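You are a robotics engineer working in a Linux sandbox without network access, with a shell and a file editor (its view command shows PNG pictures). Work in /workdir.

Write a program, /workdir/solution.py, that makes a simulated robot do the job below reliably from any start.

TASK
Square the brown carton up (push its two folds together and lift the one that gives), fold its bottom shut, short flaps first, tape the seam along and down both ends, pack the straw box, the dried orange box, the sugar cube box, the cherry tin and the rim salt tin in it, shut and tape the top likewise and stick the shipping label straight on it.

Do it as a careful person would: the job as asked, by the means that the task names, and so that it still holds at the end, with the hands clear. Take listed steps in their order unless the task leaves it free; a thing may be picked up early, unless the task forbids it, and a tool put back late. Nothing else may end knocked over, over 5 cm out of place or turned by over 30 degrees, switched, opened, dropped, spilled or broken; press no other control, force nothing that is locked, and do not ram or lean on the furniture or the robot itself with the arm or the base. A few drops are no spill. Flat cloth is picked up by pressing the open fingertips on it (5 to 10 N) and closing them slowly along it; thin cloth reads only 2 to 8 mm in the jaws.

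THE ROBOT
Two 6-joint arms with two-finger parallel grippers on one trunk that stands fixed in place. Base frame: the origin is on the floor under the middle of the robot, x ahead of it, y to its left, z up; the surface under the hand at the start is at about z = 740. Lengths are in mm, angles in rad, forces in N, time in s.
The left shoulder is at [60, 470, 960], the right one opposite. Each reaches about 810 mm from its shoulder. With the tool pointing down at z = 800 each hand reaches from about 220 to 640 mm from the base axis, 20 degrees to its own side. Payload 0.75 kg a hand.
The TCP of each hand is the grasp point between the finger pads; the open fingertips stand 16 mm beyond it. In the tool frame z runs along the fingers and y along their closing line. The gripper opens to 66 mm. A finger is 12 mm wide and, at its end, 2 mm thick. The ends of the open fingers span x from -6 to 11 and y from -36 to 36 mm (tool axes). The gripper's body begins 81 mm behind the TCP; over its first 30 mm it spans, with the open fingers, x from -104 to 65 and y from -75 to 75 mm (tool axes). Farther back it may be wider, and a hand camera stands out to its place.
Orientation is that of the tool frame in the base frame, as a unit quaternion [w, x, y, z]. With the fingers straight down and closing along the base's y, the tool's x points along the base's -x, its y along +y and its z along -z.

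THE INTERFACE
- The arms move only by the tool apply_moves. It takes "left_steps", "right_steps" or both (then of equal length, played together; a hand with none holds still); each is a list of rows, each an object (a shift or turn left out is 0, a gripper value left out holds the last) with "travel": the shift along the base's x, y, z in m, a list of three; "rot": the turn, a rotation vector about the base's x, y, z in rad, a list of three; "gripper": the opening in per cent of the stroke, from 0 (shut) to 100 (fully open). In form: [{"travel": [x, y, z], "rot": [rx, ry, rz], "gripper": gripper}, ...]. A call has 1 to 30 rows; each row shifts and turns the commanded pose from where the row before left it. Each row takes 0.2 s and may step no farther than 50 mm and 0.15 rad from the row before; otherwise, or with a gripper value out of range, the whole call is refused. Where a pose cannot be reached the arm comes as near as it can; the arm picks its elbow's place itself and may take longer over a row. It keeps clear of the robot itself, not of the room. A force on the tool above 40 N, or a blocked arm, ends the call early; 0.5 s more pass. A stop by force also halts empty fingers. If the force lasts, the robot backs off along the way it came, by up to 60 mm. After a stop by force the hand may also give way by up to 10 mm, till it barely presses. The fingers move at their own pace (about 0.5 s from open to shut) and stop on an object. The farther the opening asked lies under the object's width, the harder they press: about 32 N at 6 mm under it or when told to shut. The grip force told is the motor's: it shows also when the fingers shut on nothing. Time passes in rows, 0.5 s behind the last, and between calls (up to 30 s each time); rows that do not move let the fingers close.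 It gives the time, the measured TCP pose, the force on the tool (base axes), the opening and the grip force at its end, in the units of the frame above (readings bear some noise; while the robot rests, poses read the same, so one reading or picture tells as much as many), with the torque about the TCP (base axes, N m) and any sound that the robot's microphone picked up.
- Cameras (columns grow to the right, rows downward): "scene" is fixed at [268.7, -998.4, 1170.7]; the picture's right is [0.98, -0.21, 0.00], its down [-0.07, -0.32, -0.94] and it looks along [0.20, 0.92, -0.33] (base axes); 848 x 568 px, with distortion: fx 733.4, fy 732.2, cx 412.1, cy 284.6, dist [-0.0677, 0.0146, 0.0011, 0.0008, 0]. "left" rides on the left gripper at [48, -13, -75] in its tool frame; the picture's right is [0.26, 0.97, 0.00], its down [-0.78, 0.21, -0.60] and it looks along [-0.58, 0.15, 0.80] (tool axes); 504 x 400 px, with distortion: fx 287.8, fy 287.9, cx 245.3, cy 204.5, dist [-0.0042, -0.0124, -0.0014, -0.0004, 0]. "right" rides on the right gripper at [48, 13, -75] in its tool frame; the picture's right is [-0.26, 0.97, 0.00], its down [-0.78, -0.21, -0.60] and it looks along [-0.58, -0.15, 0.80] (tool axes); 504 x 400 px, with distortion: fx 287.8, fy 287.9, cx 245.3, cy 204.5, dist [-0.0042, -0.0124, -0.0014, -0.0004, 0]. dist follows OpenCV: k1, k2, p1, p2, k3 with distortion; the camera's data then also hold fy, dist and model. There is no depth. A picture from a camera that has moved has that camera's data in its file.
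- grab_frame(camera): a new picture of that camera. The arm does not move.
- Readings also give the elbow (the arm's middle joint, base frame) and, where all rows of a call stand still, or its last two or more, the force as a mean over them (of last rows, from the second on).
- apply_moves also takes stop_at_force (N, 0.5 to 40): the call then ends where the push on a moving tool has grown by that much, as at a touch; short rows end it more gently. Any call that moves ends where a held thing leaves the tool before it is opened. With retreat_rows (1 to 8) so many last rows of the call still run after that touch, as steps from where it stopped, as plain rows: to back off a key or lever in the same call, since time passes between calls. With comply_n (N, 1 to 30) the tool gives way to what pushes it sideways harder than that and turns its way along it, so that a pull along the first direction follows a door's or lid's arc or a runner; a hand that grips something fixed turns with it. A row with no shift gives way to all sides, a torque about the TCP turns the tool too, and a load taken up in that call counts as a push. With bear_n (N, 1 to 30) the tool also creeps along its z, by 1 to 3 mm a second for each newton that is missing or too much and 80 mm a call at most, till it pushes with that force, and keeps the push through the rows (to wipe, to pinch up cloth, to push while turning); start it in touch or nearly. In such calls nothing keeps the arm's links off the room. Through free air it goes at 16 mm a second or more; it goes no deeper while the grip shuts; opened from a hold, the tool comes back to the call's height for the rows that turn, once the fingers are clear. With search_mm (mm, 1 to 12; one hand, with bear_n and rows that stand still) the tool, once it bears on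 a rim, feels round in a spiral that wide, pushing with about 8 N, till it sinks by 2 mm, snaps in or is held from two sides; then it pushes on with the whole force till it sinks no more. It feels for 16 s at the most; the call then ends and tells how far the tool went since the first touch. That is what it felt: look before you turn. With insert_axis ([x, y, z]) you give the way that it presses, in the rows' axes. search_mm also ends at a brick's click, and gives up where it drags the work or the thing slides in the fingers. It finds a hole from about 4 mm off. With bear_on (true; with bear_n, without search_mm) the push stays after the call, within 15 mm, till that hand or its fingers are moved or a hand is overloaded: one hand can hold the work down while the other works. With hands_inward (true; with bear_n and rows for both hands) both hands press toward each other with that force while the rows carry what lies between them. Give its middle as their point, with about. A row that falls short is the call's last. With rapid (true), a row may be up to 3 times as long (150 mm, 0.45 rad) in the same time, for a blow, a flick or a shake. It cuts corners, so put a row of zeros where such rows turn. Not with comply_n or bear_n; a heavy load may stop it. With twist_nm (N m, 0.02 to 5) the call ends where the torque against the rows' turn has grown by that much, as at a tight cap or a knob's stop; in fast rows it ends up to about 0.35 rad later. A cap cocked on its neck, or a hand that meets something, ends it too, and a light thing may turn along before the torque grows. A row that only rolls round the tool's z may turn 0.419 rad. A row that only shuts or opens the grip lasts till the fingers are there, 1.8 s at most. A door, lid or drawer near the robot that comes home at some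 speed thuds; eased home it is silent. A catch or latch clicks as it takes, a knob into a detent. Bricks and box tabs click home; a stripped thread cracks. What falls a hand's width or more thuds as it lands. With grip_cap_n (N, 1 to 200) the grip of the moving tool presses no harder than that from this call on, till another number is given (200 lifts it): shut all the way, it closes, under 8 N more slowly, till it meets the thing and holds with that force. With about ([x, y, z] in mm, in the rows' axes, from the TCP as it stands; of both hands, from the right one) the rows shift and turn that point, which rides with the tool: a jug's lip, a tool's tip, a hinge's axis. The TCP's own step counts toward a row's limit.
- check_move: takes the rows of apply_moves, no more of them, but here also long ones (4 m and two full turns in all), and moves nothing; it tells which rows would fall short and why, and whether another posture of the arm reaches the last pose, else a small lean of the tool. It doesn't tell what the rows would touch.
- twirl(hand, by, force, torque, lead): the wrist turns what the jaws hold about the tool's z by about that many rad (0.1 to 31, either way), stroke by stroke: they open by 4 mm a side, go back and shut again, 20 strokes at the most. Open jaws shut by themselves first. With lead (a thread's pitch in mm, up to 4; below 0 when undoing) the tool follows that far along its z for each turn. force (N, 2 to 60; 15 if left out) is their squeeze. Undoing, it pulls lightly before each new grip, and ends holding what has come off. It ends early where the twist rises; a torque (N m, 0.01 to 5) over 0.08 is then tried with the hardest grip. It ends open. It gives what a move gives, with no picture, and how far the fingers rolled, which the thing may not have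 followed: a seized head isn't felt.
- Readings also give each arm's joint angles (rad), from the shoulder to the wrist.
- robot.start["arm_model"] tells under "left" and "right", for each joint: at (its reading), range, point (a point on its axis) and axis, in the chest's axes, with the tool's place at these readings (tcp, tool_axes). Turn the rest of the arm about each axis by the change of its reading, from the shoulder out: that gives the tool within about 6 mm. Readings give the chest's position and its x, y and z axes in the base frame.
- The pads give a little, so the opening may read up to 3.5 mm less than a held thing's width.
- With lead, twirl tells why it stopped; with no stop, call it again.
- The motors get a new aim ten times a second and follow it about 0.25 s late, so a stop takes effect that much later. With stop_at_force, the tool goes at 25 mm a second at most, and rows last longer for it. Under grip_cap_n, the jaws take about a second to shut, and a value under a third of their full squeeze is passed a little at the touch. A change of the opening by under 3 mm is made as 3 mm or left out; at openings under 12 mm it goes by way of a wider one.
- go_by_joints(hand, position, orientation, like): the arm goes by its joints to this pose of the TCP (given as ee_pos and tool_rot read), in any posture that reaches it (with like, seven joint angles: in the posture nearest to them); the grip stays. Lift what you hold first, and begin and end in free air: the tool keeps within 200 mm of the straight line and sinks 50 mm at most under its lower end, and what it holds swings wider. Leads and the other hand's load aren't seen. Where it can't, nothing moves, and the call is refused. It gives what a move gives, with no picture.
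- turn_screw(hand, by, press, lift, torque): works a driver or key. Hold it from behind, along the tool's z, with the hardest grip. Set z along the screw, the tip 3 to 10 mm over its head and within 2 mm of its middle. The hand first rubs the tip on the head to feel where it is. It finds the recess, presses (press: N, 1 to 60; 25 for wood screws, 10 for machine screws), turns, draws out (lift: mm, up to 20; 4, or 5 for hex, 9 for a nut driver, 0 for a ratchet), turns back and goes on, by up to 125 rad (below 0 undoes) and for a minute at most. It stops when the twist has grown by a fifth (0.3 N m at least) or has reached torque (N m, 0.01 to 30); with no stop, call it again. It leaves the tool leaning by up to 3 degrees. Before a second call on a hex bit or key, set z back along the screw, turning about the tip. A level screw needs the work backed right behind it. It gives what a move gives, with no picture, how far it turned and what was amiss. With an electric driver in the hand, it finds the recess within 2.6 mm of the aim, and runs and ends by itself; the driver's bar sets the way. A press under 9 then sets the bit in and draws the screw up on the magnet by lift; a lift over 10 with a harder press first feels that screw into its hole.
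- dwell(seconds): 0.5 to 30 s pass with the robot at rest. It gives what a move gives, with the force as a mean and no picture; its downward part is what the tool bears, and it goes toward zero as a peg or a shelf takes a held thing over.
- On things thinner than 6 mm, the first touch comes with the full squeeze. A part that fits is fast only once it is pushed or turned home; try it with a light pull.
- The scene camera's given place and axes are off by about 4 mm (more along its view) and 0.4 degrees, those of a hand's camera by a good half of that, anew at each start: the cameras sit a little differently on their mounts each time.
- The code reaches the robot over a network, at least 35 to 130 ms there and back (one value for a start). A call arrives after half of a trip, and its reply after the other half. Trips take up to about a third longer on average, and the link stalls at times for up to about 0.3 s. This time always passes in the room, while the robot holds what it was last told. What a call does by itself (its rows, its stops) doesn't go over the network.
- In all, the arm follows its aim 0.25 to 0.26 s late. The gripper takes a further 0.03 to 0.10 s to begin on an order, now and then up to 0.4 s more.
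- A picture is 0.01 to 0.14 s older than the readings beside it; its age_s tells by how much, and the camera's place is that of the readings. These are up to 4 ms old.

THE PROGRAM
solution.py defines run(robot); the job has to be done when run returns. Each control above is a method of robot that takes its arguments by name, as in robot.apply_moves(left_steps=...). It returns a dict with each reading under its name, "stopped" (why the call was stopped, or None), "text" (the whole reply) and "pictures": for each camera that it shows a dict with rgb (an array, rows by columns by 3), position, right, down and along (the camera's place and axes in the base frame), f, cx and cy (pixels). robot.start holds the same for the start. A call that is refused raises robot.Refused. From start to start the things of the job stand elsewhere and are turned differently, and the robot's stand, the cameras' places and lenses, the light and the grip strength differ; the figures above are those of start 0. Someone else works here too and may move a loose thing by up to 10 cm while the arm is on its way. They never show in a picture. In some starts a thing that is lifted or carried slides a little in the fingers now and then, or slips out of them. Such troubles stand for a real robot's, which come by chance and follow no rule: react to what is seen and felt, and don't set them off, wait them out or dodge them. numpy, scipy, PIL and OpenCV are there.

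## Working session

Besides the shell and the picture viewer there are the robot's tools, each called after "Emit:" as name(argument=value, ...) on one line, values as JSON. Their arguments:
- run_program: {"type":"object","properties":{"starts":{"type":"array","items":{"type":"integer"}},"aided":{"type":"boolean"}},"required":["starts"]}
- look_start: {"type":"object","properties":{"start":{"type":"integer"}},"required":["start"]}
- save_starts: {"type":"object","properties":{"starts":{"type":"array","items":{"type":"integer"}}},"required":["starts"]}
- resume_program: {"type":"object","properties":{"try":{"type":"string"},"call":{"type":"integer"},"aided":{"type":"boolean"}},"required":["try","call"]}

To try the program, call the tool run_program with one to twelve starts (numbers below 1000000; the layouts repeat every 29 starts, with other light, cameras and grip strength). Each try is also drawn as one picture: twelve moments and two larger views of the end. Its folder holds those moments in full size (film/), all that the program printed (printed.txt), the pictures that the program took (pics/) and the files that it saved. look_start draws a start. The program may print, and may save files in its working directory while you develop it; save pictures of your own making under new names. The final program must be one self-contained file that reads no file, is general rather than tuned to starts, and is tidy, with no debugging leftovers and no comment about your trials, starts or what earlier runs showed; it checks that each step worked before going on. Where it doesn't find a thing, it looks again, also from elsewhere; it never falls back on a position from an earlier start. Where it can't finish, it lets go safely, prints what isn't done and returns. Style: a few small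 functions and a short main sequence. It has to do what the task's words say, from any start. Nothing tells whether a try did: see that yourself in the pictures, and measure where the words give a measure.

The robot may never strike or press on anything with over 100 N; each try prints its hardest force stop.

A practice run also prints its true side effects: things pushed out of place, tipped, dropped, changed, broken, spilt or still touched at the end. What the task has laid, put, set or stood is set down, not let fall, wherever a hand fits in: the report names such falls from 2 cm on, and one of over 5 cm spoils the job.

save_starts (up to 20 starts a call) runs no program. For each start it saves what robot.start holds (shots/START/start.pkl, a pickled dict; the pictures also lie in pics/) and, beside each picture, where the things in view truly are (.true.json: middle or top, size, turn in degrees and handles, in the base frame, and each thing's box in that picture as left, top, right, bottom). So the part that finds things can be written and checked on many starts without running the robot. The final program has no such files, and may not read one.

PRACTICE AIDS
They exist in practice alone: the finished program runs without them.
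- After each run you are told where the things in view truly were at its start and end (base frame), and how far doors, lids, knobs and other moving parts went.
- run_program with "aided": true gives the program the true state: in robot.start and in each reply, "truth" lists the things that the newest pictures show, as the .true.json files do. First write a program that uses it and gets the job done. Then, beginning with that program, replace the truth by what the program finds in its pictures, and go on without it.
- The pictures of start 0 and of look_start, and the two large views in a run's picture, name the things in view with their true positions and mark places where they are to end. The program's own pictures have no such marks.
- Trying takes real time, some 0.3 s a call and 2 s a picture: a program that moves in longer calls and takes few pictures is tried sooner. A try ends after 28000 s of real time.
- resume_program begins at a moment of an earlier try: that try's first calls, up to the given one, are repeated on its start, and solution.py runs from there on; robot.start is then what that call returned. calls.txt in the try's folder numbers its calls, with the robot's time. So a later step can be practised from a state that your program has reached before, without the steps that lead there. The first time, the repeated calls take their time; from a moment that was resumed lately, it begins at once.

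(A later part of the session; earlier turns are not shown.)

```bash
cd /workdir && cat steps.py
```

```text
from see import *
from contextlib import suppress
from itertools import product


# ---------------------------------------------------------------- squaring the carton and standing it up

def pusher(contact, push, lean, up=Z):
    """The fingers side by side, their tips at contact, leaning from -up towards push."""
    axes = axes_from(push * sin(lean) - up * cos(lean), x=push * cos(lean) + up * sin(lean))
    return pose(contact, axes) @ pose((-np.interp(lean, (80, 100), (8.6, -1.2)), 0, -16))


def at_left_fold(arm, fold, square, press, lift=0, lean=24):
    """The shut fingers against the left fold, or so much higher on the wall."""
    contact = apply(fold, (0, -press, lift + np.interp(square, (10, 25, 45), (4, 6, 9))))
    push = min(bearing(-fold[:3, 1]), bearing(contact - arm.shoulder) - 30)
    return pusher(contact, level(push), lean + np.interp(square, (60, 85), (0, 5)))


def at_right_fold(fold, square, press, hover=10, deepest=40):
    """One fingertip behind the right fold, the other finger over the carton."""
    tilt = np.interp(square, (15, 45, 85, 120), (20, 30, 30, 22))
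    below = min(STROKE * sin(tilt) - BOARD - hover, np.interp(square, (6, 60), (0.5, 40)), deepest)
    corner = vec(0, -LENGTH - WIDTH * cos(square) - BOARD * sin(square), BOARD + WIDTH * sin(square))
    tip = corner + vec(0, press + below * min(cos(square) / sin(square), 0.25), -below)
    swivel, pitch = np.interp(square, (45, 85), (-45, -35)), np.interp(square, (45, 85, 120), (10, 5, -20))
    axes = turn(Z, swivel) @ turn(X, tilt) @ turn(Y, pitch) @ turn(X, 180)
    return fold @ pose(tip, axes) @ pose((1.2, -STROKE / 2, -16))


def on_top(contact, push, lean):
    """The fingertips side by side on a level face, leaning towards push."""
    return pose(contact, axes_from(push * sin(lean) - Z * cos(lean), x=-push)) @ pose((-8.6, 0, -16))


def both(rig, pairs, **options):
    return rig.move(dict(zip(rig.arms, zip(*pairs))), **options)


def lying(square):
    """The carton's middle, from its left fold on the table."""
    return pose((0, -LENGTH / 2 - WIDTH / 2 * cos(square), BOARD + WIDTH / 2 * sin(square)), LYING)


def fold_way(rig, fold, first):
    """Where the left fold is to be at each angle: it slides just so far that both hands reach."""
    def slid(square, by):
        return fold @ pose(-Y * by * np.interp(cos(square), (cos(85), cos(np.clip(first, 35, 80))), (1, 0)))

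    slide = min(range(0, 171, 10), key=lambda by: max(stretch(rig.left, at_left_fold(rig.left, slid(85, by), 85, 0)),
                                                      stretch(rig.right, at_right_fold(slid(85, by), 135, 0)), 572))
    return lambda square: slid(square, slide)


def feel_down(rig, arm, tool, force=7):
    """Come down in small steps till the tool presses on something. Returns how far above the given pose its goal then is."""
    rig.go(arm, shifted(tool, Z * 6), speed=30)
    free = rig.force(arm)[2]
    for height in np.arange(4, -12, -1.7):
        rig.go(arm, shifted(tool, Z * height))
        if rig.force(arm)[2] > free + force:
            break
    return height


def reach_folds(rig, fold, first, room):
    """Bring the hands beside the folds. The right one comes from over the carton, and edges the gun aside if it lacks room."""
    left, right = rig.arms
    way = [(at_left_fold(left, fold, first, -gap, lift), shifted(at_right_fold(fold, first, press if first < 20 else -12), Z * up))
           for gap, lift, press, up in ((10, 26, 20, 18), (4, 16, min(room, 6) - 22, 12), (0, 12, -12, 2))]
    above(rig, dict(zip(rig.arms, way[0])), 120, {left: 0, right: STROKE})
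    both(rig, way[:1])
    both(rig, way[1:], speed=40)
    rig.settle(left, right, within=1.5)


def break_open(rig, fold, attempt):
    """Push the flat carton's folds together, lift the right one till the creases have given, and let it sink back.

    It gives only to a push in line with its creases, so the left fingertips stand on the table.
    The right fingertip lodges in the fold's notch, and comes free only when the carton rests."""
    left, right = rig.arms
    across, force, higher_by = fold(0)[:3, 1], min(18 + 1.5 * attempt, 22), (0, 1.5, -1.5)[attempt % 3]

    def hands(square, press=0, lift=0):
        return (at_left_fold(left, fold(square), square, press, table + lift + np.interp(square, (10, 25), (0, 3))),
                shifted(at_right_fold(fold(square), square, press, deepest=12), Z * higher_by))

    def squeeze(force):
        return {left: -across * 0.9 * force, right: across * force}

    table = feel_down(rig, left, at_left_fold(left, fold(0), 2, 0))
    both(rig, [hands(2)], speed=40); rig.angles(f'down {table}')
    rig.bear(squeeze(force), 5)
    both(rig, map(hands, (6, 10)), speed=25)
    both(rig, map(hands, (15, 20, 25)), speed=50, loads=squeeze(0.7 * force)); rig.angles('25')
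    both(rig, map(hands, (30, 35)), speed=70, loads=squeeze(10)); rig.angles('35'); rig.show(); print('apart', across @ (left.tool - left.goal - right.tool + right.goal)[:3, 3])
    if abs(across @ (left.tool - left.goal - right.tool + right.goal)[:3, 3]) > 11.5:
        both(rig, [hands(square, lift=6) for square in (25, 10, 4)], speed=70, loads=squeeze(0))
        raise Failed("the carton's folds did not give")
    both(rig, [hands(40, 2), hands(45, 3)], speed=70, loads=squeeze(0))
    both(rig, [hands(square, 3) for square in range(50, 86, 5)], speed=70); rig.angles('85'); rig.show('', right)
    rig.call("dwell", seconds=2)
    rig.go(right, *(at_right_fold(fold(85), square, -2, deepest=9) for square in range(80, 39, -5)), speed=70); rig.angles('back')
    both(rig, [(at_left_fold(left, fold(85), 45, -8, 6), at_right_fold(fold(85), 42, -12, 40))], speed=50)


def overbend(rig, fold, first):
    """Push the half open carton so far past square that it springs back to it."""
    left, right = rig.arms
    end = fold(85)
    both(rig, [(at_left_fold(left, fold(a), a, 3 * (a > first)), at_right_fold(fold(a), a, 3 * (a > first)))
               for a in np.linspace(first, 85, 9)], speed=70); rig.angles('85'); rig.show('', right)
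    rig.go(right, at_right_fold(end, 85, 2, -7), speed=40)
    rig.go(left, at_left_fold(left, end, 85, -7, 4), at_left_fold(left, end, 85, 0, 45, 44), speed=60)
    both(rig, [(at_left_fold(left, end, a, 50 * cos(a) - 2, 45, 44), at_right_fold(end, a, 3, -7))
               for a in range(90, 106, 5)], speed=50); rig.angles('105')
    rig.go(left, shifted(left.goal, end[:3, 1] * 130 + Z * 100))
    rig.go(right, *(at_right_fold(end, a, 0, -7) for a in range(110, 136, 5)), speed=70); rig.angles('135'); rig.show('', right)
    rig.call("dwell", seconds=11)
    rig.go(right, *(at_right_fold(end, a, -2, -3) for a in range(130, 89, -5)), speed=70)
    rig.go(right, at_right_fold(end, 90, -10, 60), speed=40)


def open_further(rig, carton, first, attempt, gun):
    """Take the carton from flat to half open, or from there to square. Returns where it should then be."""
    left, right = rig.arms

    def room(fold):
        return clearance(hand_at(at_right_fold(fold(0), first, -12), STROKE), gun.solids())

    def merit(fold):
        return min(0.2, (room(fold) + 5) / 75, ease(right, [at_right_fold(fold(a), a, 0) for a in (first, 45, 85, 135)]),
                   ease(left, [at_left_fold(left, fold(a), a, 0) for a in (first, 45, 85)]))

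    fold = carton @ inverse(lying(first))
    ways = {along: fold_way(rig, fold @ pose((along, 5, TABLE - fold[2, 3])), first) for along in (0, -15, 15, -30)}
    along, fold = max(ways.items(), key=lambda way: merit(way[1]))
    reach_folds(rig, fold(0), first, room(fold))
    if first < 20:
        break_open(rig, fold, attempt)
    else:
        overbend(rig, fold, first)
    above(rig, {arm: arm.goal for arm in rig.arms}, 60)
    return fold(85) @ pose(-X * along) @ lying(42 if first < 20 else 90)


def on_wall(carton, normal, up, lean, gap=0, at=(0, 0, 0)):
    """The open fingertips on the wall with this outward normal, the hand leaning towards up (carton's axes)."""
    reach = abs(normal @ vec(LENGTH, WIDTH, 0)) / 2 + BOARD + gap
    return carton @ pusher(normal * reach + at, -normal, lean, up)


def roll_over(rig, hands, path, inward):
    """Press the carton between both hands, which hold only when nearly level, and take it through the air along the path.

    The right hand's open fingertips roll it, and the left one's shut tips are the pivot."""
    start, end, raised = path[0], path[-1], [shifted(at, Z * (TABLE + 180 - at[2, 3])) for at in path]

    def squeeze(at, force):
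        return {arm: at[:3, :3] @ inward * arm.side * force for arm in rig.arms}

    above(rig, dict(zip(rig.arms, hands(start, 22))), 150, {rig.left: 0, rig.right: STROKE}); rig.angles('above')
    both(rig, [hands(start, 22), hands(start, 10)])
    rig.settle(*rig.arms); rig.angles('near')
    both(rig, [hands(start)], speed=30)
    rig.bear(squeeze(start, 13)); rig.angles('grip')
    both(rig, [hands(raised[0])], speed=80); rig.angles('lifted'); rig.show()
    for half in np.array_split(raised[1:], 2):
        both(rig, map(hands, half), loads=squeeze(half[-1], 13)); rig.angles('turned')
    both(rig, [hands(shifted(end, -Z * 2))], speed=50); rig.angles('down'); rig.show()
    rig.bear(squeeze(end, 0))
    both(rig, [hands(end, 25), hands(shifted(end, Z * 170), 40)]); rig.angles('free')


def pivot(point):
    return pusher(point, level(-90), 105, -Z)


def nudge(rig, carton, by):
    """Push the lying carton so far to the left."""
    start, end = (on_wall(carton, -X, Y, 45, gap) for gap in (20, -by))
    above(rig, {rig.right: start}, 150, {rig.right: STROKE})
    rig.go(rig.right, start)
    rig.go(rig.right, end, shifted(end, carton[:3, 0] * -20), speed=50)
    lift(rig, rig.right, 150)


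def at_ends(carton, gap=0):
    """Both hands high up on the lying carton's short walls."""
    at = vec(0, 51, -10)
    return pivot(apply(carton, at + X * (LENGTH / 2 + BOARD + gap))), on_wall(carton, -X, unit(Y - Z), 77, gap, at)


def stood(carton):
    """The pose of the carton that stands on its top flaps, in its own axes."""
    return carton @ pose(axes=turn(Z, -90) @ LYING @ turn(X, 90))


def stand_up(rig, start, end):
    last = stood(end) @ pose(axes=turn(X, -90))
    path = [between(start, last, share) @ pose(axes=turn(X, 90 * share)) for share in np.linspace(0, 1, 11)]
    roll_over(rig, at_ends, path, -X)


def at_sides(grip, gap=0):
    """Both hands on the long walls, round an axis through grip."""
    slant = turn(Y, -30)
    return (pivot(apply(grip, -Y * (WIDTH / 2 + BOARD + gap) - slant[:, 0] * 20)),
            on_wall(grip, Y, slant[:, 2], 90 - 13 * grip[2, :3] @ slant[:, 2], gap))


def end_over_end(start, end):
    first, last = start @ pose(-Z * 26), end @ pose(Z * 26)
    return [between(first, last, share) @ pose(axes=turn(Y, 180 * share)) for share in np.linspace(0, 1, 13)]


def standing(x, y, heading, height):
    """The carton's middle, x towards its left end and z up."""
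    return on_table(x, y, heading + 90, height)


def above(rig, tools, height=120, grips=None):
    rig.swing({arm: arm.solve(higher(arm, tool, height)) for arm, tool in tools.items()}, grips)


def hinge_of(carton, normal):
    """The middle of the upper hinge of the wall with this outward normal (carton's axes)."""
    return apply(carton, normal * (abs(normal @ vec(LENGTH, WIDTH, 0)) + BOARD) / 2 + Z * HINGE_HEIGHTS[int(abs(normal[0]))])


def on_flap(carton, normal, angle, axes, gap=0):
    """The shut fingertips on the outer face of a short flap that is folded in by this angle."""
    outward = carton[:3, :3] @ normal
    face = outward * cos(angle) + Z * sin(angle)
    contact = hinge_of(carton, normal) + (Z * cos(angle) - outward * sin(angle)) * 62 + face * (BOARD / 2 + gap)
    return pose(contact, axes) @ pose((-3.7 + 4.9 * np.clip(4 * face @ axes[:, 0], -1, 1), 0, -16))


def folding(arm, carton):
    """The poses by which a hand folds in its short flap."""
    normal = X * arm.side
    inward = carton[:3, :3] @ -normal

    def way(lean, roll):
        axes = axes_from(inward * sin(lean) - Z * cos(lean), x=inward * roll)
        start = on_flap(carton, normal, 0, axes, 22)
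        return [shifted(start, Z * 50), start] + [on_flap(carton, normal, a, axes) for a in np.linspace(0, 130, 15)]

    return easiest(arm, [way(lean, roll) for lean in (20, 10) for roll in (1, -1)], 0.2)


def fold_short_flaps(rig, carton):
    """Both at once, so that the carton doesn't slide, and so far in that they stay nearly shut."""
    ways = {arm: folding(arm, carton) for arm in rig.arms}
    above(rig, {arm: way[0] for arm, way in ways.items()}, 0, {arm: 0 for arm in rig.arms}); rig.angles('above')
    rig.move({arm: way[1:2] for arm, way in ways.items()})
    rig.settle(*rig.arms); rig.angles('near')
    rig.move({arm: way[2:] for arm, way in ways.items()}, speed=70); rig.angles('fold')
    rig.call("dwell", seconds=8)
    rig.move({arm: [way[-4], way[-6], higher(arm, way[-6], 130)] for arm, way in ways.items()}); rig.angles('off')


def wedge(arm, carton):
    """The poses by which the open fingers go between the short flaps, and so hold both down."""
    along, across = carton[:3, 0], carton[:3, 1]

    def way(lean):
        axes = axes_from(-across * sin(20) - along * sin(lean) - Z * cos(20) * cos(lean), x=across)
        tips = carton[:3, 3] - across * 17 - along * 0.6 * lean + Z * (HINGE_HEIGHTS[1] - 19 - 0.2 * lean)
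        tool = pose(tips, axes) @ pose((-3.7, 0, -16))
        return [higher(arm, tool @ pose(-Z * 60), 60), shifted(tool, Z * 50), tool]

    return easiest(arm, [way(lean) for lean in (0, 15, 28)])


def dragging(arm, carton, along):
    """The poses by which level fingers, lying on a long flap's edge, draw it shut in steps of 5 degrees."""
    inward = carton[:3, 1] * arm.side

    def way(askew):
        def on_edge(angle):
            edge = hinge_of(carton, Y * -arm.side) + carton[:3, 0] * along + (Z * cos(angle) + inward * sin(angle)) * FLAP
            axes = pusher(edge, turn(Z, askew) @ inward, np.interp(angle, (10, 45, 90), (82, 73, 63)))[:3, :3]
            return pose(edge + Z * BOARD / 2 * sin(angle), axes) @ pose((8, 0, 8))

        shutting = [on_edge(angle) for angle in range(0, 91, 5)]
        return [shifted(shutting[0], Z * 50), shifted(shutting[0], Z * 12), *shutting]

    return easiest(arm, [way(askew) for askew in (20, 35, 50)])


def fold_long_flaps(rig, carton, flaps):
    """Shut one over the short flaps, then the other. The left hand stays on the seam."""
    left, right = rig.arms
    hold, first, second = wedge(right, carton), dragging(left, carton, 90), dragging(right, carton, -40)
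    if any(flaps[::2]):
        hold = [hold[0], *[higher(right, hold[1], 70)] * 2]
    above(rig, {right: hold[0], left: first[0]}, 0, {right: STROKE, left: 0}); rig.angles('above')
    rig.move({right: hold[1:2], left: first[1:2]})
    rig.settle(left, right)
    rig.go(right, hold[2], speed=60); rig.angles('wedged')
    press(rig, left, first[2], 9)
    rig.go(left, *first[3:10], speed=50); rig.angles('drag')
    rig.go(right, hold[1], hold[0])
    rig.go(left, *first[10:], speed=50); rig.angles('first shut')
    helping = pose(apply(carton, (-30, -18, ON_BOTTOM)), hold[2][:3, :3]) @ pose((-8.6, 0, -16))
    rig.go(right, shifted(helping, Z * 12), grip=20)
    press(rig, right, helping, 7); rig.angles('helping')
    hold_down(rig, shifted(first[-1], carton[:3, 1] * -42), 7); rig.angles('aside')
    lift(rig, right, 130)
    above(rig, {right: second[0]}, 0, {right: 0})
    rig.go(right, second[1])
    press(rig, right, second[2], 9)
    rig.go(right, *second[3:10], speed=50); rig.angles('drag')
    rig.go(right, *second[10:], speed=50); rig.angles('second shut')
    hold_down(rig, holding_seam(carton, 50), 12); rig.angles('clamped'); rig.show('',left)
    lift(rig, right, 120)
    rig.angles('off')


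def holding_seam(carton, along):
    """The left hand lying low, its fingertips over the seam."""
    return pusher(apply(carton, (along, 15, ON_BOTTOM + 4)), turn(Z, 30) @ carton[:3, 1], 66)


def press(rig, arm, tool, force):
    """From just above, come down on something and push on it."""
    rig.settle(arm, within=2)
    rig.go(arm, tool, speed=25)
    rig.bear({arm: -Z * force}, 3)


def lift(rig, arm, height=14):
    rig.bear({arm: 0 * Z}, 2)
    rig.go(arm, higher(arm, arm.goal, min(height, 40)), higher(arm, arm.goal, height))


def hold_down(rig, tool, force, **options):
    """Shift the left hand to this pose on the carton's top, and press there."""
    lift(rig, rig.left)
    rig.go(rig.left, shifted(tool, Z * 14), **options)
    press(rig, rig.left, tool, force)


def swivel(rig, start, end):
    """Pinch a standing flap and slide the carton round by it."""
    def way(arm, along, lean, roll):
        axes = turn(Y, lean) @ turn(Z, roll) @ DOWN
        grip = inverse(start) @ pose(hinge_of(start, Y * -arm.side), start[:3, :3]) @ pose((along, 0, FLAP - 35), axes)
        held = [between(start, end, t) @ grip for t in np.linspace(0, 1, 7)]
        return [shifted(held[0], Z * 70), *held, shifted(held[-1], Z * 70)]

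    options = [(arm, easiest(arm, [way(arm, along, lean, roll) for lean in (0, 20, -20, 35, -35)
                                   for along in (0, 45, -45, 90, -90) for roll in (0, 180)])) for arm in rig.arms]
    arm, poses = max(options, key=lambda option: ease(*option))
    above(rig, {arm: poses[0]}, 0, {arm: 40})
    rig.go(arm, poses[1])
    rig.settle(arm)
    rig.grip(arm, 0); rig.angles(f'pinched {rig.width(arm)}')
    rig.go(arm, *poses[2:-1], speed=90)
    rig.settle(arm); rig.angles('swivelled')
    rig.grip(arm, 40)
    rig.go(arm, poses[-1]); rig.angles('let go')


# ---------------------------------------------------------------- the tape gun

ROLLER, NOSE, HANDLE = vec(142, -50, 0), vec(153, -50, -27), vec(-44, -17, -12)      # x to its nose, z up as it lies
HANG, GUN_WEIGHT = 40, 4


def gun_grip(pitch):
    """The hand on the gun's handle, leaning towards the handle's end."""
    return pose(HANDLE, turn(Y, -pitch) @ turn(X, 180)) @ pose(-Z * 10)


def tipping(arm, gun):
    """The gun is too heavy to be held level. So the hand lets it swivel on its nose, then draws it back and steeper."""
    def way(askew, draw):
        lying = gun @ pose(HANDLE + Z * 29, turn(Z, askew)) @ pose(-HANDLE)
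        swivelling = [lying @ pose(NOSE, turn(Y, a)) @ pose(-NOSE) @ gun_grip(12 + a) for a in np.linspace(0, HANG - 12, 5)]
        steeper = [lying @ pose(NOSE - X * draw * a, turn(Y, HANG - 12 + a)) @ pose(-NOSE) @ gun_grip(HANG) for a in (9, 18, 26)]
        return [shifted(swivelling[0], Z * 45), *swivelling, *steeper, higher(arm, steeper[-1], 60)]

    return easiest(arm, [way(askew, draw) for draw in (2.5, 4, 5.5) for askew in (0, 4, -4, 8, -8, 12, -12, 15, -15)], 0.12)


def turning_round(arm, tool):
    """The poses that take the gun, as it was picked up, high over the table and round until it hangs."""
    spin = np.sign(arm.solve(tool)[5])
    start = bearing(tool[:3, 1]) + 90
    return [higher(arm, tool, 45)] + [
        pose((400, -420, 1080), turn(Z, start + (57 + 180 * spin - start) * t) @ turn(Y, 52 + 38 * t) @ gun_grip(HANG)[:3, :3])
        for t in np.linspace(0.2, 1, 9)]


def take_gun(rig, gun):
    """Lift the gun off the table, and turn it till it hangs from the hand."""
    arm = rig.right
    way = tipping(arm, gun.pose)
    above(rig, {arm: way[0]}, 100, {arm: 46})
    rig.go(arm, way[0])
    rig.settle(arm)
    rig.go(arm, way[1], speed=50)
    rig.settle(arm)
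    rig.grip(arm, 0, grip_cap_n=13); rig.gun('gripped')
    if not has_gun(rig):
        raise Failed("the fingers missed the tape gun's handle")
    rig.go(arm, *way[2:6], speed=60, loads={arm: Z * GUN_WEIGHT / 2})
    rig.grip(arm, 0, grip_cap_n=200); rig.gun('tight')
    rig.go(arm, *way[6:], speed=80, loads={arm: Z * GUN_WEIGHT}); rig.gun('lifted')
    rig.go(arm, *turning_round(arm, way[-1])); rig.gun('hanging')


def has_gun(rig):
    return 15 < rig.width(rig.right) < 32


def put_gun_back(rig, place):
    """Take the gun high up from wherever the hand has it, and lay it down there."""
    arm = rig.right
    way = tipping(arm, place)
    high = turning_round(arm, way[-1])
    over_flaps = 140 * (arm.goal[1, 3] > -300)
    rig.go(arm, higher(arm, arm.goal, max(0, high[-1][2, 3] + over_flaps - arm.goal[2, 3])), loads={arm: Z * GUN_WEIGHT})
    rig.swing({arm: arm.solve(shifted(high[-1], Z * over_flaps), arm.q)}, speed=120)
    rig.go(arm, *high[::-1], way[-1]); rig.gun('back')
    rig.go(arm, *(shifted(tool, Z * 18) for tool in way[8:5:-1]), way[5], speed=80); rig.gun('nose down')
    rig.grip(arm, 0, grip_cap_n=13)
    rig.go(arm, *way[4:1:-1], shifted(way[1], Z * 2), speed=50, loads={arm: 0 * Z}); rig.gun('lying')
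    rig.grip(arm, 46, grip_cap_n=200)
    rig.go(arm, way[0], higher(arm, way[0], 100)); rig.gun('let go')


END = LENGTH / 2 + BOARD + 12      # the roller's middle when it is on an end wall


def taping(carton, grip, along, down, lean):
    """The hand that has the roller so far along the seam and down from the top, and the handle leaning ahead."""
    axes = turn(Y, lean) @ np.column_stack([-Z, -X, Y])
    return carton @ pose((along, 0, ON_BOTTOM - down), axes) @ pose(-ROLLER) @ grip


def tape_seam(rig, carton, grip, bare):
    """Up the right end, along the seam and down the left end, where the blade cuts the tape.

    Tape is heard to rip off the roll as it sticks, so an end that is bare is rolled harder till that is heard."""
    left, right = rig.arms

    def roll(stages, push=0 * Z, speed=50):
        way = [higher(right, taping(carton, grip, *stage), 0, 599) for stage in stages]
        lever = apply(way[-1] @ inverse(grip), ROLLER) - way[-1][:3, 3]
        rig.go(right, *way, speed=speed, loads={right: np.r_[push + Z * GUN_WEIGHT, np.cross(lever, push)]}); rig.tp(carton, stages[-1])

    def allow_for_slip():
        nonlocal grip
        with suppress(Failed):
            grip = gun_in_hand(rig); print('again', rig.dbg)

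    def on_end(side, rips, last, *runs):
        """The roller would catch on the carton's edge, so it begins each run from outside."""
        rig.heard = ""
        for force, run in product((6.5, 9, 12), runs):
            roll([(side * (END + 12), *last)] * 2)
            if side < 0 and force > 7:
                allow_for_slip()
            roll([(side * (END + 12), *run[0])], speed=80)
            rig.settle(right)
            roll([(side * END, *run[0])] * 4, -carton[:3, 0] * side * force)
            roll([(side * END, *stage) for stage in run[1:] or run], -carton[:3, 0] * side * force)
            last = run[-1]
            if run is runs[-1] and rig.heard.count("rip") >= rips * bare[1 + side]:
                return

    hanging, clear = right.goal, min(55, carton[2, 3] + ON_BOTTOM - TABLE - 135)
    rig.bear({left: -Z * 12}, 2)
    rig.go(right, shifted(taping(carton, grip, -END - 25, clear, 14), carton[:3, 1] * 140))
    roll([(-END - 22, clear, 14), (-END - 16, 55, 11)], speed=120)
    on_end(-1, 1, (55, 11), [(55, 11), (28, 11), (9, 15)])
    roll([(-END, -12, 22), (-END + 12, -18, 23), (-102, -15, 24)])
    allow_for_slip()
    roll([(-102, -15, 24)])
    roll([(-102, -12, 24)] * 3, -Z * 7)
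    roll([(-60, -12, 26)], -Z * 7)
    hold_down(rig, shifted(holding_seam(carton, 20), carton[:3, 1] * -70), 12)
    roll([(0, -12, 32), (118, -12, 53)], -Z * 7, 60)
    roll([(END - 8, -19, 54), (END + 12, -12, 55)])
    on_end(1, 2, (-12, 55), [(9, 55)], [(27, 55), (60, 55)])
    roll([(END + 10, 60, 46), (END + 22, 58, 40), (END + 20, -35, 38)], speed=100)
    rig.go(right, shifted(hanging, Z * (right.goal[2, 3] + 45 - hanging[2, 3]))); print('rips', 'snap' in rig.heard)


# ---------------------------------------------------------------- packing

FLOOR = -HINGE_HEIGHTS[1] + BOARD / 2


def item_grip(item, pitch, tilt=0):
    """The pads on the item's sides, the hand leaning towards its camera by pitch and sideways by tilt."""
    return pose(Z * (item.size[2] - 10), turn(X, tilt) @ turn(Y, pitch) @ turn(X, 180)) @ pose((-3.5, 0, -8))


def opening(item):
    return min(STROKE, item.size[1] + 20)


def lifting(arm, tool):
    """The poses by which the hand comes to a grasp, and lifts what it took higher than the carton."""
    return [tool @ pose(-Z * 130), tool @ pose(-Z * 35), tool, *(higher(arm, tool, height) for height in (50, 130, 225))]


def yaws(item):
    return range(0, 360, 20) if item.round else (0, 180)


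def swept(arm, item, way):
    """Points of the hand along its way, and of the forearm at the grasp."""
    wrist = apply(way[2], -Z * HAND)
    forearm = wrist - Z * 25 + np.outer((50, 100, 150), unit(arm.shoulder + Z * 100 - wrist))
    return np.vstack([hand_at(tool, opening(item)) for tool in way[:5]] + [forearm])


def stowing(arm, carton, item):
    """The poses that lower an item to its slot. The hand only just fits between the long flaps, so it tilts to a lane."""
    along, across, pitch = item.slot
    half, side = item.size[1] / 2, np.sign(across)
    tilt = np.degrees(np.arcsin(across / (item.size[2] - 5 + 100 * cos(pitch))))
    tool = carton @ pose((along, across - side * half, FLOOR + 2), turn(X, tilt)) @ pose(Y * side * half) @ item_grip(item, pitch)
    rail = tool @ pose(-Z * 92)
    entry = pose(rail[:3, 3] - carton[:3, 0] * 0.25 * along, carton[:3, :3] @ item_grip(item, max(pitch, 0))[:3, :3])
    inside = [shifted(between(entry, rail, share) @ pose(Z * 92), Z * height) for share, height in ((0, 105), (1, 40), (1, 0))]
    return [higher(arm, inside[0], 120), higher(arm, inside[0], 50), *inside]


def upright_solid(carton):
    return pose((*carton[:2, 3], TABLE + 95), carton[:3, :3]), (LENGTH + 12, WIDTH + 12, 190)


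# ---------------------------------------------------------------- the label

PINCH = vec(15 - LABEL[0] / 2, 0, 0)      # where the fingertips hold the label, from its middle
STIFF, LOOSE = 23, 76      # beyond them, so much of it stays straight and so much hangs
STEEP, DROOP = 52, 58      # the hand's pitch when it lays the label, and the label's


def label_grip(askew, pitch):
    """One finger under the label's edge and one over it, pointing along it and down."""
    return pose(PINCH, turn(Y, pitch) @ turn(Z, askew) @ np.column_stack([Y, Z, X])) @ pose((-3.7, 0, -16))


def label_spot(carton, along):
    """Where the label belongs: on one flap, along the seam."""
    return carton @ pose((along, 42, ON_BOTTOM))


def peeling(arm, label, askew, pitch):
    """The poses by which the hand comes to the label's free edge, and lifts it off the feeder."""
    tool = label @ pose(Z * 75) @ label_grip(askew, pitch)
    return [higher(arm, tool @ pose(-Z * 36), 130), tool @ pose(-Z * 36), tool, shifted(tool, Z * 80), higher(arm, tool, 170)]


def laying(arm, spot, grip):
    """The poses that swing the hanging label down about its far edge, and draw the hand away."""
    arc = [spot @ pose((STIFF * (1 - cos(STEEP)) + LOOSE * (1 - cos(a)), 0, STIFF * sin(STEEP) + LOOSE * sin(a) + a / 12)) @ grip
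           for a in np.linspace(DROOP + 4, 0, 8)]
    clear = shifted(arc[-1], -spot[:3, 0] * 30 + Z * 4)
    return [higher(arm, arc[0], 25), *arc, clear, higher(arm, clear, 40), higher(arm, clear, 130)]


def dabbing(spot, along):
    return on_top(apply(spot, X * along), turn(Z, -20) @ -spot[:3, 0], 42)


def peel_label(rig, way):
    arm = rig.right
    above(rig, {arm: way[0]}, 0, {arm: 28})
    rig.go(arm, way[1])
    rig.settle(arm)
    rig.go(arm, way[2], speed=40)
    rig.settle(arm)
    rig.grip(arm, 0); rig.lab('pinched')
    rig.go(arm, *way[3:], speed=60); rig.lab('peeled')


def lay_label(rig, spot, grip):
    """Lay the label down, hold it with the left hand while the right one comes free, and press it on all along."""
    left, right = rig.arms
    way = laying(right, spot, grip)

    def dab(opening, *alongs):
        for along in alongs:
            hold_down(rig, dabbing(spot, along), 8, grip=opening); rig.lab('dabbed')

    above(rig, {left: dabbing(spot, 42)}, 130, {left: 44})
    rig.go(right, way[1])
    rig.settle(right)
    rig.go(right, *way[2:-3], speed=40); rig.lab('laid'); rig.show('', left)
    dab(44, 42, 20, 0)
    rig.go(right, right.goal @ pose(Y * 5), grip=13); rig.lab('opened')
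    rig.go(right, *way[-3:-1], speed=30); rig.lab('drawn'); rig.show('', left)
    rig.go(right, way[-1])
    park(rig, right)
    dab(44, -24, -44)
    dab(6, -44, -15, 15, 44)
    lift(rig, left, 120)
```

```bash
cd /workdir && for s in 125 133 128 129; do echo "=== $s"; grep -n -i -E "Trying|stop|== mark|left the tool" runs/108_start$s/log.txt | cut -c1-200; done
```

```text
=== 125
10:== mark bench at call 65
17:== mark cleared at call 88
35:== mark square at call 134
50:== mark stood at call 157
57:== mark short at call 168
59:  #175 >> ['stopped in row 1 (right hand): the force on the tool passed its limit at 40 N (the readings are from after the stop); the commanded pose is now the measured one']
60:Trying again, as a move was cut short (stopped in row 1 (right hand): the force on the tool passed its limit at 40 N (the readings are from after the stop); the commanded pose is now the measured o
66:== mark short2 at call 193
72:== mark swivelled at call 206
84:== mark long at call 244
92:== mark gun at call 267
132:== mark taped at call 330
145:== mark flipped at call 344
147:== mark upright at call 351
183:== mark filled at call 455
194:== mark short22 at call 481
200:Trying again, as a short flap did not stay folded.
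210:== mark short222 at call 529
216:== mark swivelled2 at call 546
228:== mark long2 at call 587
236:== mark gun2 at call 608
261:  #643 >> ['heard: rip', 'stopped in row 4 (right hand): the force on the tool passed its limit at 40 N (the readings are from after the stop); the commanded pose is now the measured one']
262:  #644 >> ['stopped in row 4 (right hand): the force on the tool passed its limit at 40 N (the readings are from after the stop); the commanded pose is now the measured one']
263:Trying again, as a move was cut short (stopped in row 4 (right hand): the force on the tool passed its limit at 40 N (the readings are from after the stop); the commanded pose is now the measured 
264:  #645 >> ['stopped in row 4 (right hand): the force on the tool passed its limit at 40 N (the readings are from after the stop); the commanded pose is now the measured one']
265:Trying again, as a move was cut short (stopped in row 4 (right hand): the force on the tool passed its limit at 40 N (the readings are from after the stop); the commanded pose is now the measured 
272:Trying again, as a move was cut short (stopped in row 4 (right hand): the force on the tool passed its limit at 40 N (the readings are from after the stop); the commanded pose is now the measured 
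277:== mark taped2 at call 677
=== 133
10:== mark bench at call 70
23:== mark cleared at call 113
41:== mark square at call 158
55:== mark stood at call 174
62:== mark short at call 184
68:== mark swivelled at call 200
80:== mark long at call 238
88:== mark gun at call 258
138:  #323 >> ['stopped in row 3 (right hand): the force on the tool passed its limit at 40 N (the readings are from after the stop); the commanded pose is now the measured one']
145:Trying again, as a move was cut short (stopped in row 3 (right hand): the force on the tool passed its limit at 40 N (the readings are from after the stop); the commanded pose is now the measured 
157:== mark gun2 at call 382
192:  #430 >> ['heard: snap', 'stopped in row 3 (right hand): the force on the tool passed its limit at 40 N (the readings are from after the stop); the commanded pose is now the measured one']
198:Trying again, as a move was cut short (stopped in row 3 (right hand): the force on the tool passed its limit at 40 N (the readings are from after the stop); the commanded pose is now the measured 
203:== mark taped at call 462
216:== mark flipped at call 476
218:== mark upright at call 483
235:Trying again, as the fingers missed the sugar cube box.
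263:== mark filled at call 618
274:== mark short2 at call 643
280:== mark swivelled2 at call 661
292:== mark long2 at call 697
300:== mark gun22 at call 718
350:Trying again, as the tape does not cover the seam and both ends.
362:== mark gun222 at call 839
410:Trying again, as the tape does not cover the seam and both ends.
422:== mark gun2222 at call 964
461:== mark taped2 at call 1026
=== 128
10:== mark bench at call 75
17:== mark cleared at call 97
35:== mark square at call 145
49:== mark stood at call 161
56:== mark short at call 172
62:== mark swivelled at call 190
74:== mark long at call 226
82:== mark gun at call 247
122:== mark taped at call 310
135:== mark flipped at call 324
137:== mark upright at call 331
161:  #409 >> ['stopped in row 7 (left hand): the held thing left the tool; the commanded pose is now the measured one']
162:Trying again, as a move was cut short (stopped in row 7 (left hand): the held thing left the tool; the commanded pose is now the measured one).
175:  #457 >> ['stopped in row 4 (left hand): the held thing left the tool; the commanded pose is now the measured one']
176:Trying again, as a move was cut short (stopped in row 4 (left hand): the held thing left the tool; the commanded pose is now the measured one).
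197:== mark filled at call 522
208:== mark short2 at call 544
214:== mark swivelled2 at call 559
226:== mark long2 at call 595
234:== mark gun2 at call 612
275:== mark taped2 at call 675
=== 129
10:== mark bench at call 66
23:== mark cleared at call 115
31:Trying again, as the carton's folds did not give.
39:Trying again, as the carton's folds did not give.
57:== mark square at call 214
71:== mark stood at call 229
78:== mark short at call 239
84:== mark swivelled at call 257
96:== mark long at call 296
104:== mark gun at call 313
143:== mark taped at call 371
156:== mark flipped at call 385
158:== mark upright at call 392
194:== mark filled at call 501
205:== mark short2 at call 524
211:== mark swivelled2 at call 542
223:== mark long2 at call 581
231:== mark gun2 at call 601
272:== mark taped2 at call 663
```

```bash
cd /workdir && sed -n 50,72p runs/108_start125/log.txt | cut -c1-260; echo ...; sed -n 184,282p runs/108_start125/log.txt | cut -c1-260
```

```text
== mark stood at call 157
taping (np.float64(426.40390471141825), 0, 63) 0.12627945843141675
#160 located [461.5  -9.6 877. ] 3.4 sq 90.0 [0 0 0 0] m 0.93 | #160  =
#161 above =
#165 near =
#166 fold front [377.0, -15.0, 876.0] -86.0 90 in [463.0, -10.0, 921.0] -86.0 lB=124 lw=89.9 rB=127 rw=89.9
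#168 off front [377.0, -15.0, 876.0] -86.0 90 in [464.0, -10.0, 921.0] -86.0 lB=74 lw=89.9 rB=76 rw=89.9
== mark short at call 168
#171 located [460.5 -10.  877. ] 3.5 sq 90.1 [ 0 78  0 78] m 0.83 | #171  =
  #175 >> ['stopped in row 1 (right hand): the force on the tool passed its limit at 40 N (the readings are from after the stop); the commanded pose is now the measured one']
Trying again, as a move was cut short (stopped in row 1 (right hand): the force on the tool passed its limit at 40 N (the readings are from after the stop); the commanded pose is now the measured one).
#185 located [463.9 -15.6 877. ] 5.5 sq 89.7 [ 0 78  0 78] m 0.8 | #185  front [381.0, -24.0, 876.0] -84.0 90 in [467.0, -16.0, 921.0] -84.0 lB=74 lw=90.2 rB=76 rw=90.2
#186 above =
#190 near =
#191 fold front [381.0, -24.0, 876.0] -84.0 90 in [467.0, -15.0, 921.0] -84.0 lB=125 lw=90.0 rB=131 rw=90.0
#193 off front [381.0, -25.0, 876.0] -84.0 90 in [467.0, -16.0, 921.0] -84.0 lB=76 lw=89.9 rB=80 rw=89.9
== mark short2 at call 193
#196 located [464.  -16.8 877. ] 5.7 sq 90.0 [ 0 78  0 78] m 0.84 | #196  =
#200 pinched 2.3 front [381.0, -25.0, 877.0] -84.0 90 in [468.0, -16.0, 921.0] -84.0 lB=76 lw=90.0 rB=80
#201 swivelled front [389.0, -80.0, 876.0] -28.0 90 in [430.0, -3.0, 921.0] -28.0 lB=75 lw=87.7 rB=80
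#203 let go =
#206 located [429.3  -4.9 877. ] 61.4 sq 91.3 [ 0 78  0 78] m 0.75 | #206  front [389.0, -80.0, 876.0] -28.0 90 in [430.0, -3.0, 921.0] -28.0 lB=75 lw=87.7 rB=80 rw=87.7
== mark swivelled at call 206
...
taping (np.float64(426.40390471141825), 0, 63) 0.12627945843141675
#458 located [461.2  71.8 792.8] 84.4 sq 87.7 [0 0 0 0] m 0.94 | #458  =
#464 pinched 2.5 front [456.0, -19.0, 792.0] 173.0 90 in [466.0, 67.0, 748.0] 173.0 kB=90 kT=-1 rB=90 rT=-1 rw=87.8
#468 swivelled front [382.0, -10.0, 792.0] 93.0 90 in [469.0, -5.0, 748.0] 93.0 kB=90 kT=2 rB=90 rT=-2 rw=87.8
#470 let go front [382.0, -10.0, 792.0] 93.0 90 in [469.0, -5.0, 748.0] 93.0 kT=1 lw=87.8 rB=90 rT=-1 rw=87.8
#473 located [464.7  -2.3 792.8] 3.4 sq 87.6 [0 0 0 0] m 0.82 | #473  front [382.0, -10.0, 792.0] 93.0 90 in [469.0, -5.0, 748.0] 93.0 kT=1 lB=90 lw=87.8 rT=-1 rw=87.8
#474 above =
#478 near front [382.0, -10.0, 792.0] 93.0 90 in [469.0, -5.0, 748.0] 93.0 kT=1 lB=90 lw=87.8 rB=90 rT=-1 rw=87.8
#479 fold front [377.0, 57.0, 792.0] 95.0 90 in [463.0, 64.0, 748.0] 95.0 kB=90 kT=1 fB=90 lB=90 lw=87.8
#481 off front [377.0, 57.0, 792.0] 95.0 90 in [463.0, 65.0, 748.0] 95.0 kT=1 lB=90 lw=87.8 rT=-1 rw=87.8
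== mark short22 at call 481
#484 located [458.7  67.8 792.8] 4.9 sq 87.6 [0 0 0 0] m 0.81 | #484  front [377.0, 57.0, 792.0] 95.0 90 in [463.0, 65.0, 748.0] 95.0 kT=1 lw=87.8 rT=-1 rw=87.8
#490 pinched 2.5 front [377.0, 57.0, 792.0] 95.0 90 in [463.0, 65.0, 748.0] 95.0 kB=90 kT=1 fB=90 rB=90 rT=-2 rw=87.8
#494 swivelled front [397.0, -76.0, 792.0] 154.0 90 in [435.0, 2.0, 748.0] 154.0 kB=90 fB=90 rB=90 rT=-2 rw=87.8
#496 let go front [397.0, -76.0, 792.0] 154.0 90 in [435.0, 1.0, 748.0] 154.0 kB=90 rB=90 rT=-2 rw=87.8
#499 located [428.2   1.8 792.8] 63.5 sq 87.4 [0 0 0 0] m 0.86 | #499  front [397.0, -76.0, 792.0] 154.0 90 in [435.0, 1.0, 748.0] 154.0 fB=90 lw=87.8 rT=-2 rw=87.8
Trying again, as a short flap did not stay folded.
#509 located [428.6   1.8 792.8] 63.6 sq 87.6 [0 0 0 0] m 0.83 | #509  front [397.0, -76.0, 792.0] 154.0 90 in [435.0, 1.0, 748.0] 154.0 lw=87.8 rB=90 rT=-2 rw=87.8
#512 pinched 2.3 front [396.0, -77.0, 792.0] 153.0 90 in [435.0, 0.0, 748.0] 153.0 kB=90 fB=90 lB=90 lw=87.8 rT=-1
#516 swivelled front [379.0, -20.0, 794.0] 93.0 90 in [465.0, -16.0, 748.0] 93.0 kB=90 fB=90 lB=90 lw=87.8 rT=-1
#518 let go front [378.0, -20.0, 792.0] 93.0 90 in [465.0, -16.0, 748.0] 93.0 fB=90 lB=90 lw=87.8 rT=-1
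#521 located [461.6 -13.3 792.8] 2.7 sq 87.7 [0 0 0 0] m 0.85 | #521  front [378.0, -20.0, 792.0] 93.0 90 in [465.0, -16.0, 748.0] 93.0 lw=87.8 rB=90 rT=-1 rw=87.8
#522 above =
#526 near front [378.0, -20.0, 792.0] 93.0 90 in [465.0, -16.0, 748.0] 93.0 lB=90 lw=87.8 rB=90 rT=-1 rw=87.8
#527 fold front [378.0, -15.0, 792.0] 93.0 90 in [464.0, -11.0, 748.0] 93.0 kB=90 fB=90 lB=90 lT=130 lw=87.7 rB=90 rT=133 rw=87.8
#529 off front [378.0, -15.0, 792.0] 93.0 90 in [464.0, -11.0, 748.0] 93.0 lT=79 lw=87.8 rB=90 rT=80 rw=87.8
== mark short222 at call 529
#532 located [460.4  -8.2 792.8] 2.8 sq 87.7 [ 0 78  0 78] m 0.78 | #532  =
#538 pinched 2.3 front [377.0, -15.0, 792.0] 93.0 90 in [464.0, -11.0, 748.0] 93.0 kB=90 fB=90 lB=90 lT=79 lw=87.8 rT=80
#541 swivelled front [393.0, -79.0, 792.0] 152.0 90 in [433.0, -2.0, 748.0] 152.0 kB=90 fB=90 lB=90 lT=79 lw=87.8 rT=80
#543 let go front [393.0, -79.0, 792.0] 152.0 90 in [433.0, -2.0, 748.0] 152.0 fB=90 lB=90 lT=79 lw=87.8 rT=80
#546 located [426.5  -1.2 792.8] 61.7 sq 86.9 [ 0 78  0 78] m 0.81 | #546  front [393.0, -79.0, 792.0] 152.0 90 in [433.0, -2.0, 748.0] 152.0 lT=79 lw=87.8 rB=90 rT=80 rw=87.8
== mark swivelled2 at call 546
#547 above front [393.0, -79.0, 792.0] 152.0 90 in [433.0, -2.0, 748.0] 152.0 fB=90 lT=79 lw=87.8 rT=80 rw=87.8
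#552 wedged front [393.0, -82.0, 792.0] 151.0 90 in [435.0, -5.0, 748.0] 151.0 kB=90 fB=90 lT=94 rB=90 rT=104
#556 drag front [393.0, -82.0, 792.0] 151.0 90 in [435.0, -6.0, 748.0] 151.0 kB=90 kT=37 fB=90 lT=95 rB=90 rT=105
#558 first shut front [387.0, -75.0, 792.0] 148.0 90 in [433.0, -1.0, 748.0] 148.0 kT=90 fB=90 lT=91 rB=90 rT=92 rw=87.8
#561 helping front [387.0, -75.0, 792.0] 148.0 90 in [433.0, -1.0, 748.0] 148.0 kT=90 lT=91 lw=87.8 rB=90 rT=92 rw=87.8
#569 aside front [385.0, -71.0, 792.0] 146.0 90 in [433.0, 1.0, 748.0] 146.0 kT=90 lT=90 lw=87.8 rB=90 rT=90 rw=87.8
#576 drag front [385.0, -71.0, 792.0] 146.0 90 in [433.0, 1.0, 748.0] 146.0 kB=90 kT=90 fT=35 lT=90 rB=90 rT=90 rw=87.8
#577 second shut front [384.0, -71.0, 792.0] 146.0 90 in [433.0, 1.0, 748.0] 146.0 kT=90 fT=88 lT=90 lw=87.8 rB=90 rT=90 rw=87.8
#585 clamped front [384.0, -71.0, 792.0] 146.0 90 in [433.0, 1.0, 748.0] 146.0 kT=90 fT=90 lT=90 lw=87.8 rB=90 rT=90 rw=87.8
#585  l p[378  26 853] e[ 3.2 -1.8  5. ] er[-1.1 -0.5  0.2] F[ 1  0 18] w0.0 q[0.7 0.6 1.9 1.9 0.8 0.7]
#587 off front [384.0, -71.0, 792.0] 146.0 90 in [433.0, 1.0, 748.0] 146.0 kB=90 kT=89 fB=90 fT=90 rB=90 rT=90 rw=87.8
== mark long2 at call 587
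#591 located [426.1   1.3 792.8] 55.7 sq 87.3 [90 90 90 90] m 0.9 | #591  =
#593 tape g seen true [565.0, -214.0, 769.0] 5.0 tilt 0 STALE est [ 561.1 -214.9    5.1] score 0.88 m 0.98
#602 gripped gun [565.0, -215.0, 769.0] 6.0 0 740.0 grip at [-53.8 -13.6  -3.1] beta 11.8 w 22.0 F 12.8 e [ 0. -0. -1.] [-0.13  0.7  -2.57] 
#604 tight gun [596.0, -214.0, 835.0] 5.0 29 736.0 grip at [-58.  -13.8  -9.8] beta 40.3 w 21.8 F 32.2 e [-1. -2. -3.] [-0.09  0.97 -2.64] 
#605 lifted gun [547.0, -218.0, 942.0] 5.0 56 798.0 grip at [-56.6 -13.3 -12.9] beta 41.7 w 21.8 F 32.0 e [-0. -1.  1.] [ 0.09  1.92 -2.69] 
#607 hanging gun [415.0, -435.0, 1025.0] 78.0 92 870.0 grip at [-53.8 -24.8  -5.5] beta 42.2 w 21.8 F 32.6 e [ 0. -1. -1.] [ 0.9   1.22 -1.46] 
in hand (array([-52.39, -16.67,  -5.41,  -0.09,  40.87]), np.float64(0.5882352941176471))
== mark gun2 at call 608
#611 to [-152   55   11] beta 42 roller -159 50 across -7 psi 11 F -1 0 e [ 0. -1.  5.] #611  front [384.0, -71.0, 792.0] 146.0 90 in [433.0, 1.0, 748.0] 146.0 kT=89 fB=90 fT=90 rB=90 rT=90 rw=87.8
#612 to [-148   55   11] beta 42 roller -151 52 across -8 psi 10 F -4 -2 e [ 1. -2.  3.] #612  =
#613 to [-148   55   11] beta 42 roller -152 53 across -6 psi 10 F -3 -3 e [ 2. -2.  3.] #613  =
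  #615 >> ['heard: rip']
#615 to [-136   55   11] beta 42 roller -144 58 across -2 psi 12 F -10 -4 e [ 3.  0. -3.] #615  =
  #616 >> ['heard: snap, rip']
#616 to [-136    9   15] beta 44 roller -144 14 across -8 psi 16 F -5 -10 e [ 4. -1. -4.] #616  =
#617 to [-102  -15   24] beta 44 roller -105 -12 across -9 psi 23 F -2 -4 e [ 3. -0. -0.] #617  =
again (array([-54.7 , -17.24,  -4.82,  -0.58,  44.21]), np.float64(0.411214953271028))
#619 to [-102  -15   24] beta 44 roller -104 -18 across 1 psi 23 F -1 -10 e [ 2. -0.  3.] #619  =
  #620 >> ['heard: rip']
#620 to [-102  -12   24] beta 43 roller -101 -10 across 3 psi 23 F -1 8 e [ 3. -1. -2.] #620  front [384.0, -71.0, 792.0] 146.0 90 in [433.0, 1.0, 748.0] 146.0 kT=90 fB=90 fT=90 rB=90 rT=90 rw=87.8
  #621 >> ['heard: rip']
#621 to [-60 -12  26] beta 44 roller -74 -10 across 3 psi 28 F -1 7 e [-3. -0. -4.] #621  =
  #630 >> ['heard: rip, rip, rip, rip']
#630 to [118 -12  53] beta 44 roller 112 -11 across 2 psi 53 F -11 -2 e [-0.  1. -3.] #630  front [384.0, -71.0, 792.0] 146.0 90 in [433.0, 1.0, 748.0] 146.0 kB=90 kT=90 fT=90 lT=90 rT=90 rw=87.8
#631 to [148 -12  55] beta 44 roller 146 -15 across 3 psi 53 F -13 -5 e [2. 2. 4.] #631  =
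#632 to [148 -12  55] beta 44 roller 146 -15 across 3 psi 53 F -9 -5 e [2. 2. 5.] #632  =
#633 to [148   9  55] beta 44 roller 147 7 across 0 psi 53 F 3 -0 e [2. 2. 4.] #633  =
  #636 >> ['heard: rip']
#636 to [136   9  55] beta 44 roller 130 12 across 4 psi 54 F 20 -4 e [-3. -0. -2.] #636  =
#637 to [136   9  55] beta 43 roller 130 13 across 5 psi 53 F 19 -4 e [-3. -0. -1.] #637  =
#638 to [148   9  55] beta 43 roller 147 10 across 6 psi 53 F -16 -5 e [1. 1. 2.] #638  =
#639 to [148  27  55] beta 44 roller 150 29 across 4 psi 52 F 3 -2 e [3. 1. 2.] #639  =
  #643 >> ['heard: rip', 'stopped in row 4 (right hand): the force on the tool passed its limit at 40 N (the readings are from after the stop); the commanded pose is now the measured one']
  #644 >> ['stopped in row 4 (right hand): the force on the tool passed its limit at 40 N (the readings are from after the stop); the commanded pose is now the measured one']
Trying again, as a move was cut short (stopped in row 4 (right hand): the force on the tool passed its limit at 40 N (the readings are from after the stop); the commanded pose is now the measured one).
  #645 >> ['stopped in row 4 (right hand): the force on the tool passed its limit at 40 N (the readings are from after the stop); the commanded pose is now the measured one']
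Trying again, as a move was cut short (stopped in row 4 (right hand): the force on the tool passed its limit at 40 N (the readings are from after the stop); the commanded pose is now the measured one).
  #646 >> ['heard: snap']
#650 back gun [542.0, -216.0, 928.0] 5.0 65 777.0 grip at [-63.3 -13.2 -13.9] beta 50.6 w 21.8 F 32.1 e [-1.  0. -0.] [ 0.09  1.93 -2.69] 
#651 nose down gun [603.0, -208.0, 841.0] 4.0 32 735.0 grip at [-65.9 -13.5  -9.1] beta 45.1 w 21.8 F 32.3 e [ 3.  3. 11.] [-0.1   0.98 -2.62] 
#653 lying gun [571.0, -213.0, 769.0] 5.0 0 740.0 grip at [-60.9 -13.4  -0.3] beta 12.3 w 22.0 F 14.2 e [ 1.  0. -0.] [-0.13  0.69 -2.56] 
#655 let go gun [571.0, -213.0, 769.0] 5.0 0 740.0 grip at [-61.9 -10.5 143.4] beta 12.0 w 45.9 F 0.1 e [-1.  3.  1.] [-0.1   1.05 -2.62] STALE
#658 tape g seen true [571.0, -213.0, 769.0] 5.0 tilt 0 STALE est [ 566.7 -213.4    5. ] score 0.87 m 0.98
Trying again, as a move was cut short (stopped in row 4 (right hand): the force on the tool passed its limit at 40 N (the readings are from after the stop); the commanded pose is now the measured one).
#668 located [444.2 -13.1 792.8] 59.0 sq 87.4 [90 90 90 90] m 0.9 | #668  front [407.0, -88.0, 792.0] 149.0 90 in [451.0, -14.0, 748.0] 149.0 kT=90 fT=90 lT=90 lw=87.8 rB=90 rT=90 rw=87.8
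  tape [0.88 0.86 0.85 0.84 0.82 0.84 0.84 0.82 0.82 0.8  0.76 0.77 0.76 0.75 0.73 0.71 0.69 0.66 0.62 0.61 0.56 0.55 0.55] [0.03 0.03 0.04 0.04 0.05 0.04 0.03 0.04 0.04 0.03 0.04 0.04 0.04 0.06 0.05 0.05 0.06 0.07 0.08 0.07 0.09 0.09 0.08]
  tape [0.14 0.1  0.07] [0.19 0.2  0.22]
  tape [1.09 1.08 1.08] [-0.03 -0.03 -0.02]
== mark taped2 at call 677
#680 shippi seen true [615.0, -355.0, 815.0] -90.0 tilt 0  est [ 611.  -354.7   -0.1] score 0.94 m 0.87
askew -22 20 25 0.22
#688 label pinched [616.0, -355.0, 821.0] -90.0 tilt 0 [815.0, 827.0]   e [2. 1. 6.] F [-16.  -5.  14.] [ 3. -0.  0.]
#689 label peeled [608.0, -358.0, 960.0] -90.0 tilt 34 [931.0, 989.0]   e [ 1. -1. -1.] F [-2.  0. -6.] [ 2. -0. -0.]
#692 label hover [384.0, -21.0, 925.0] 59.0 tilt 62 [876.0, 974.0]   e [2. 2. 1.] F [2. 2. 4.] [ 1. -0. -0.]
```

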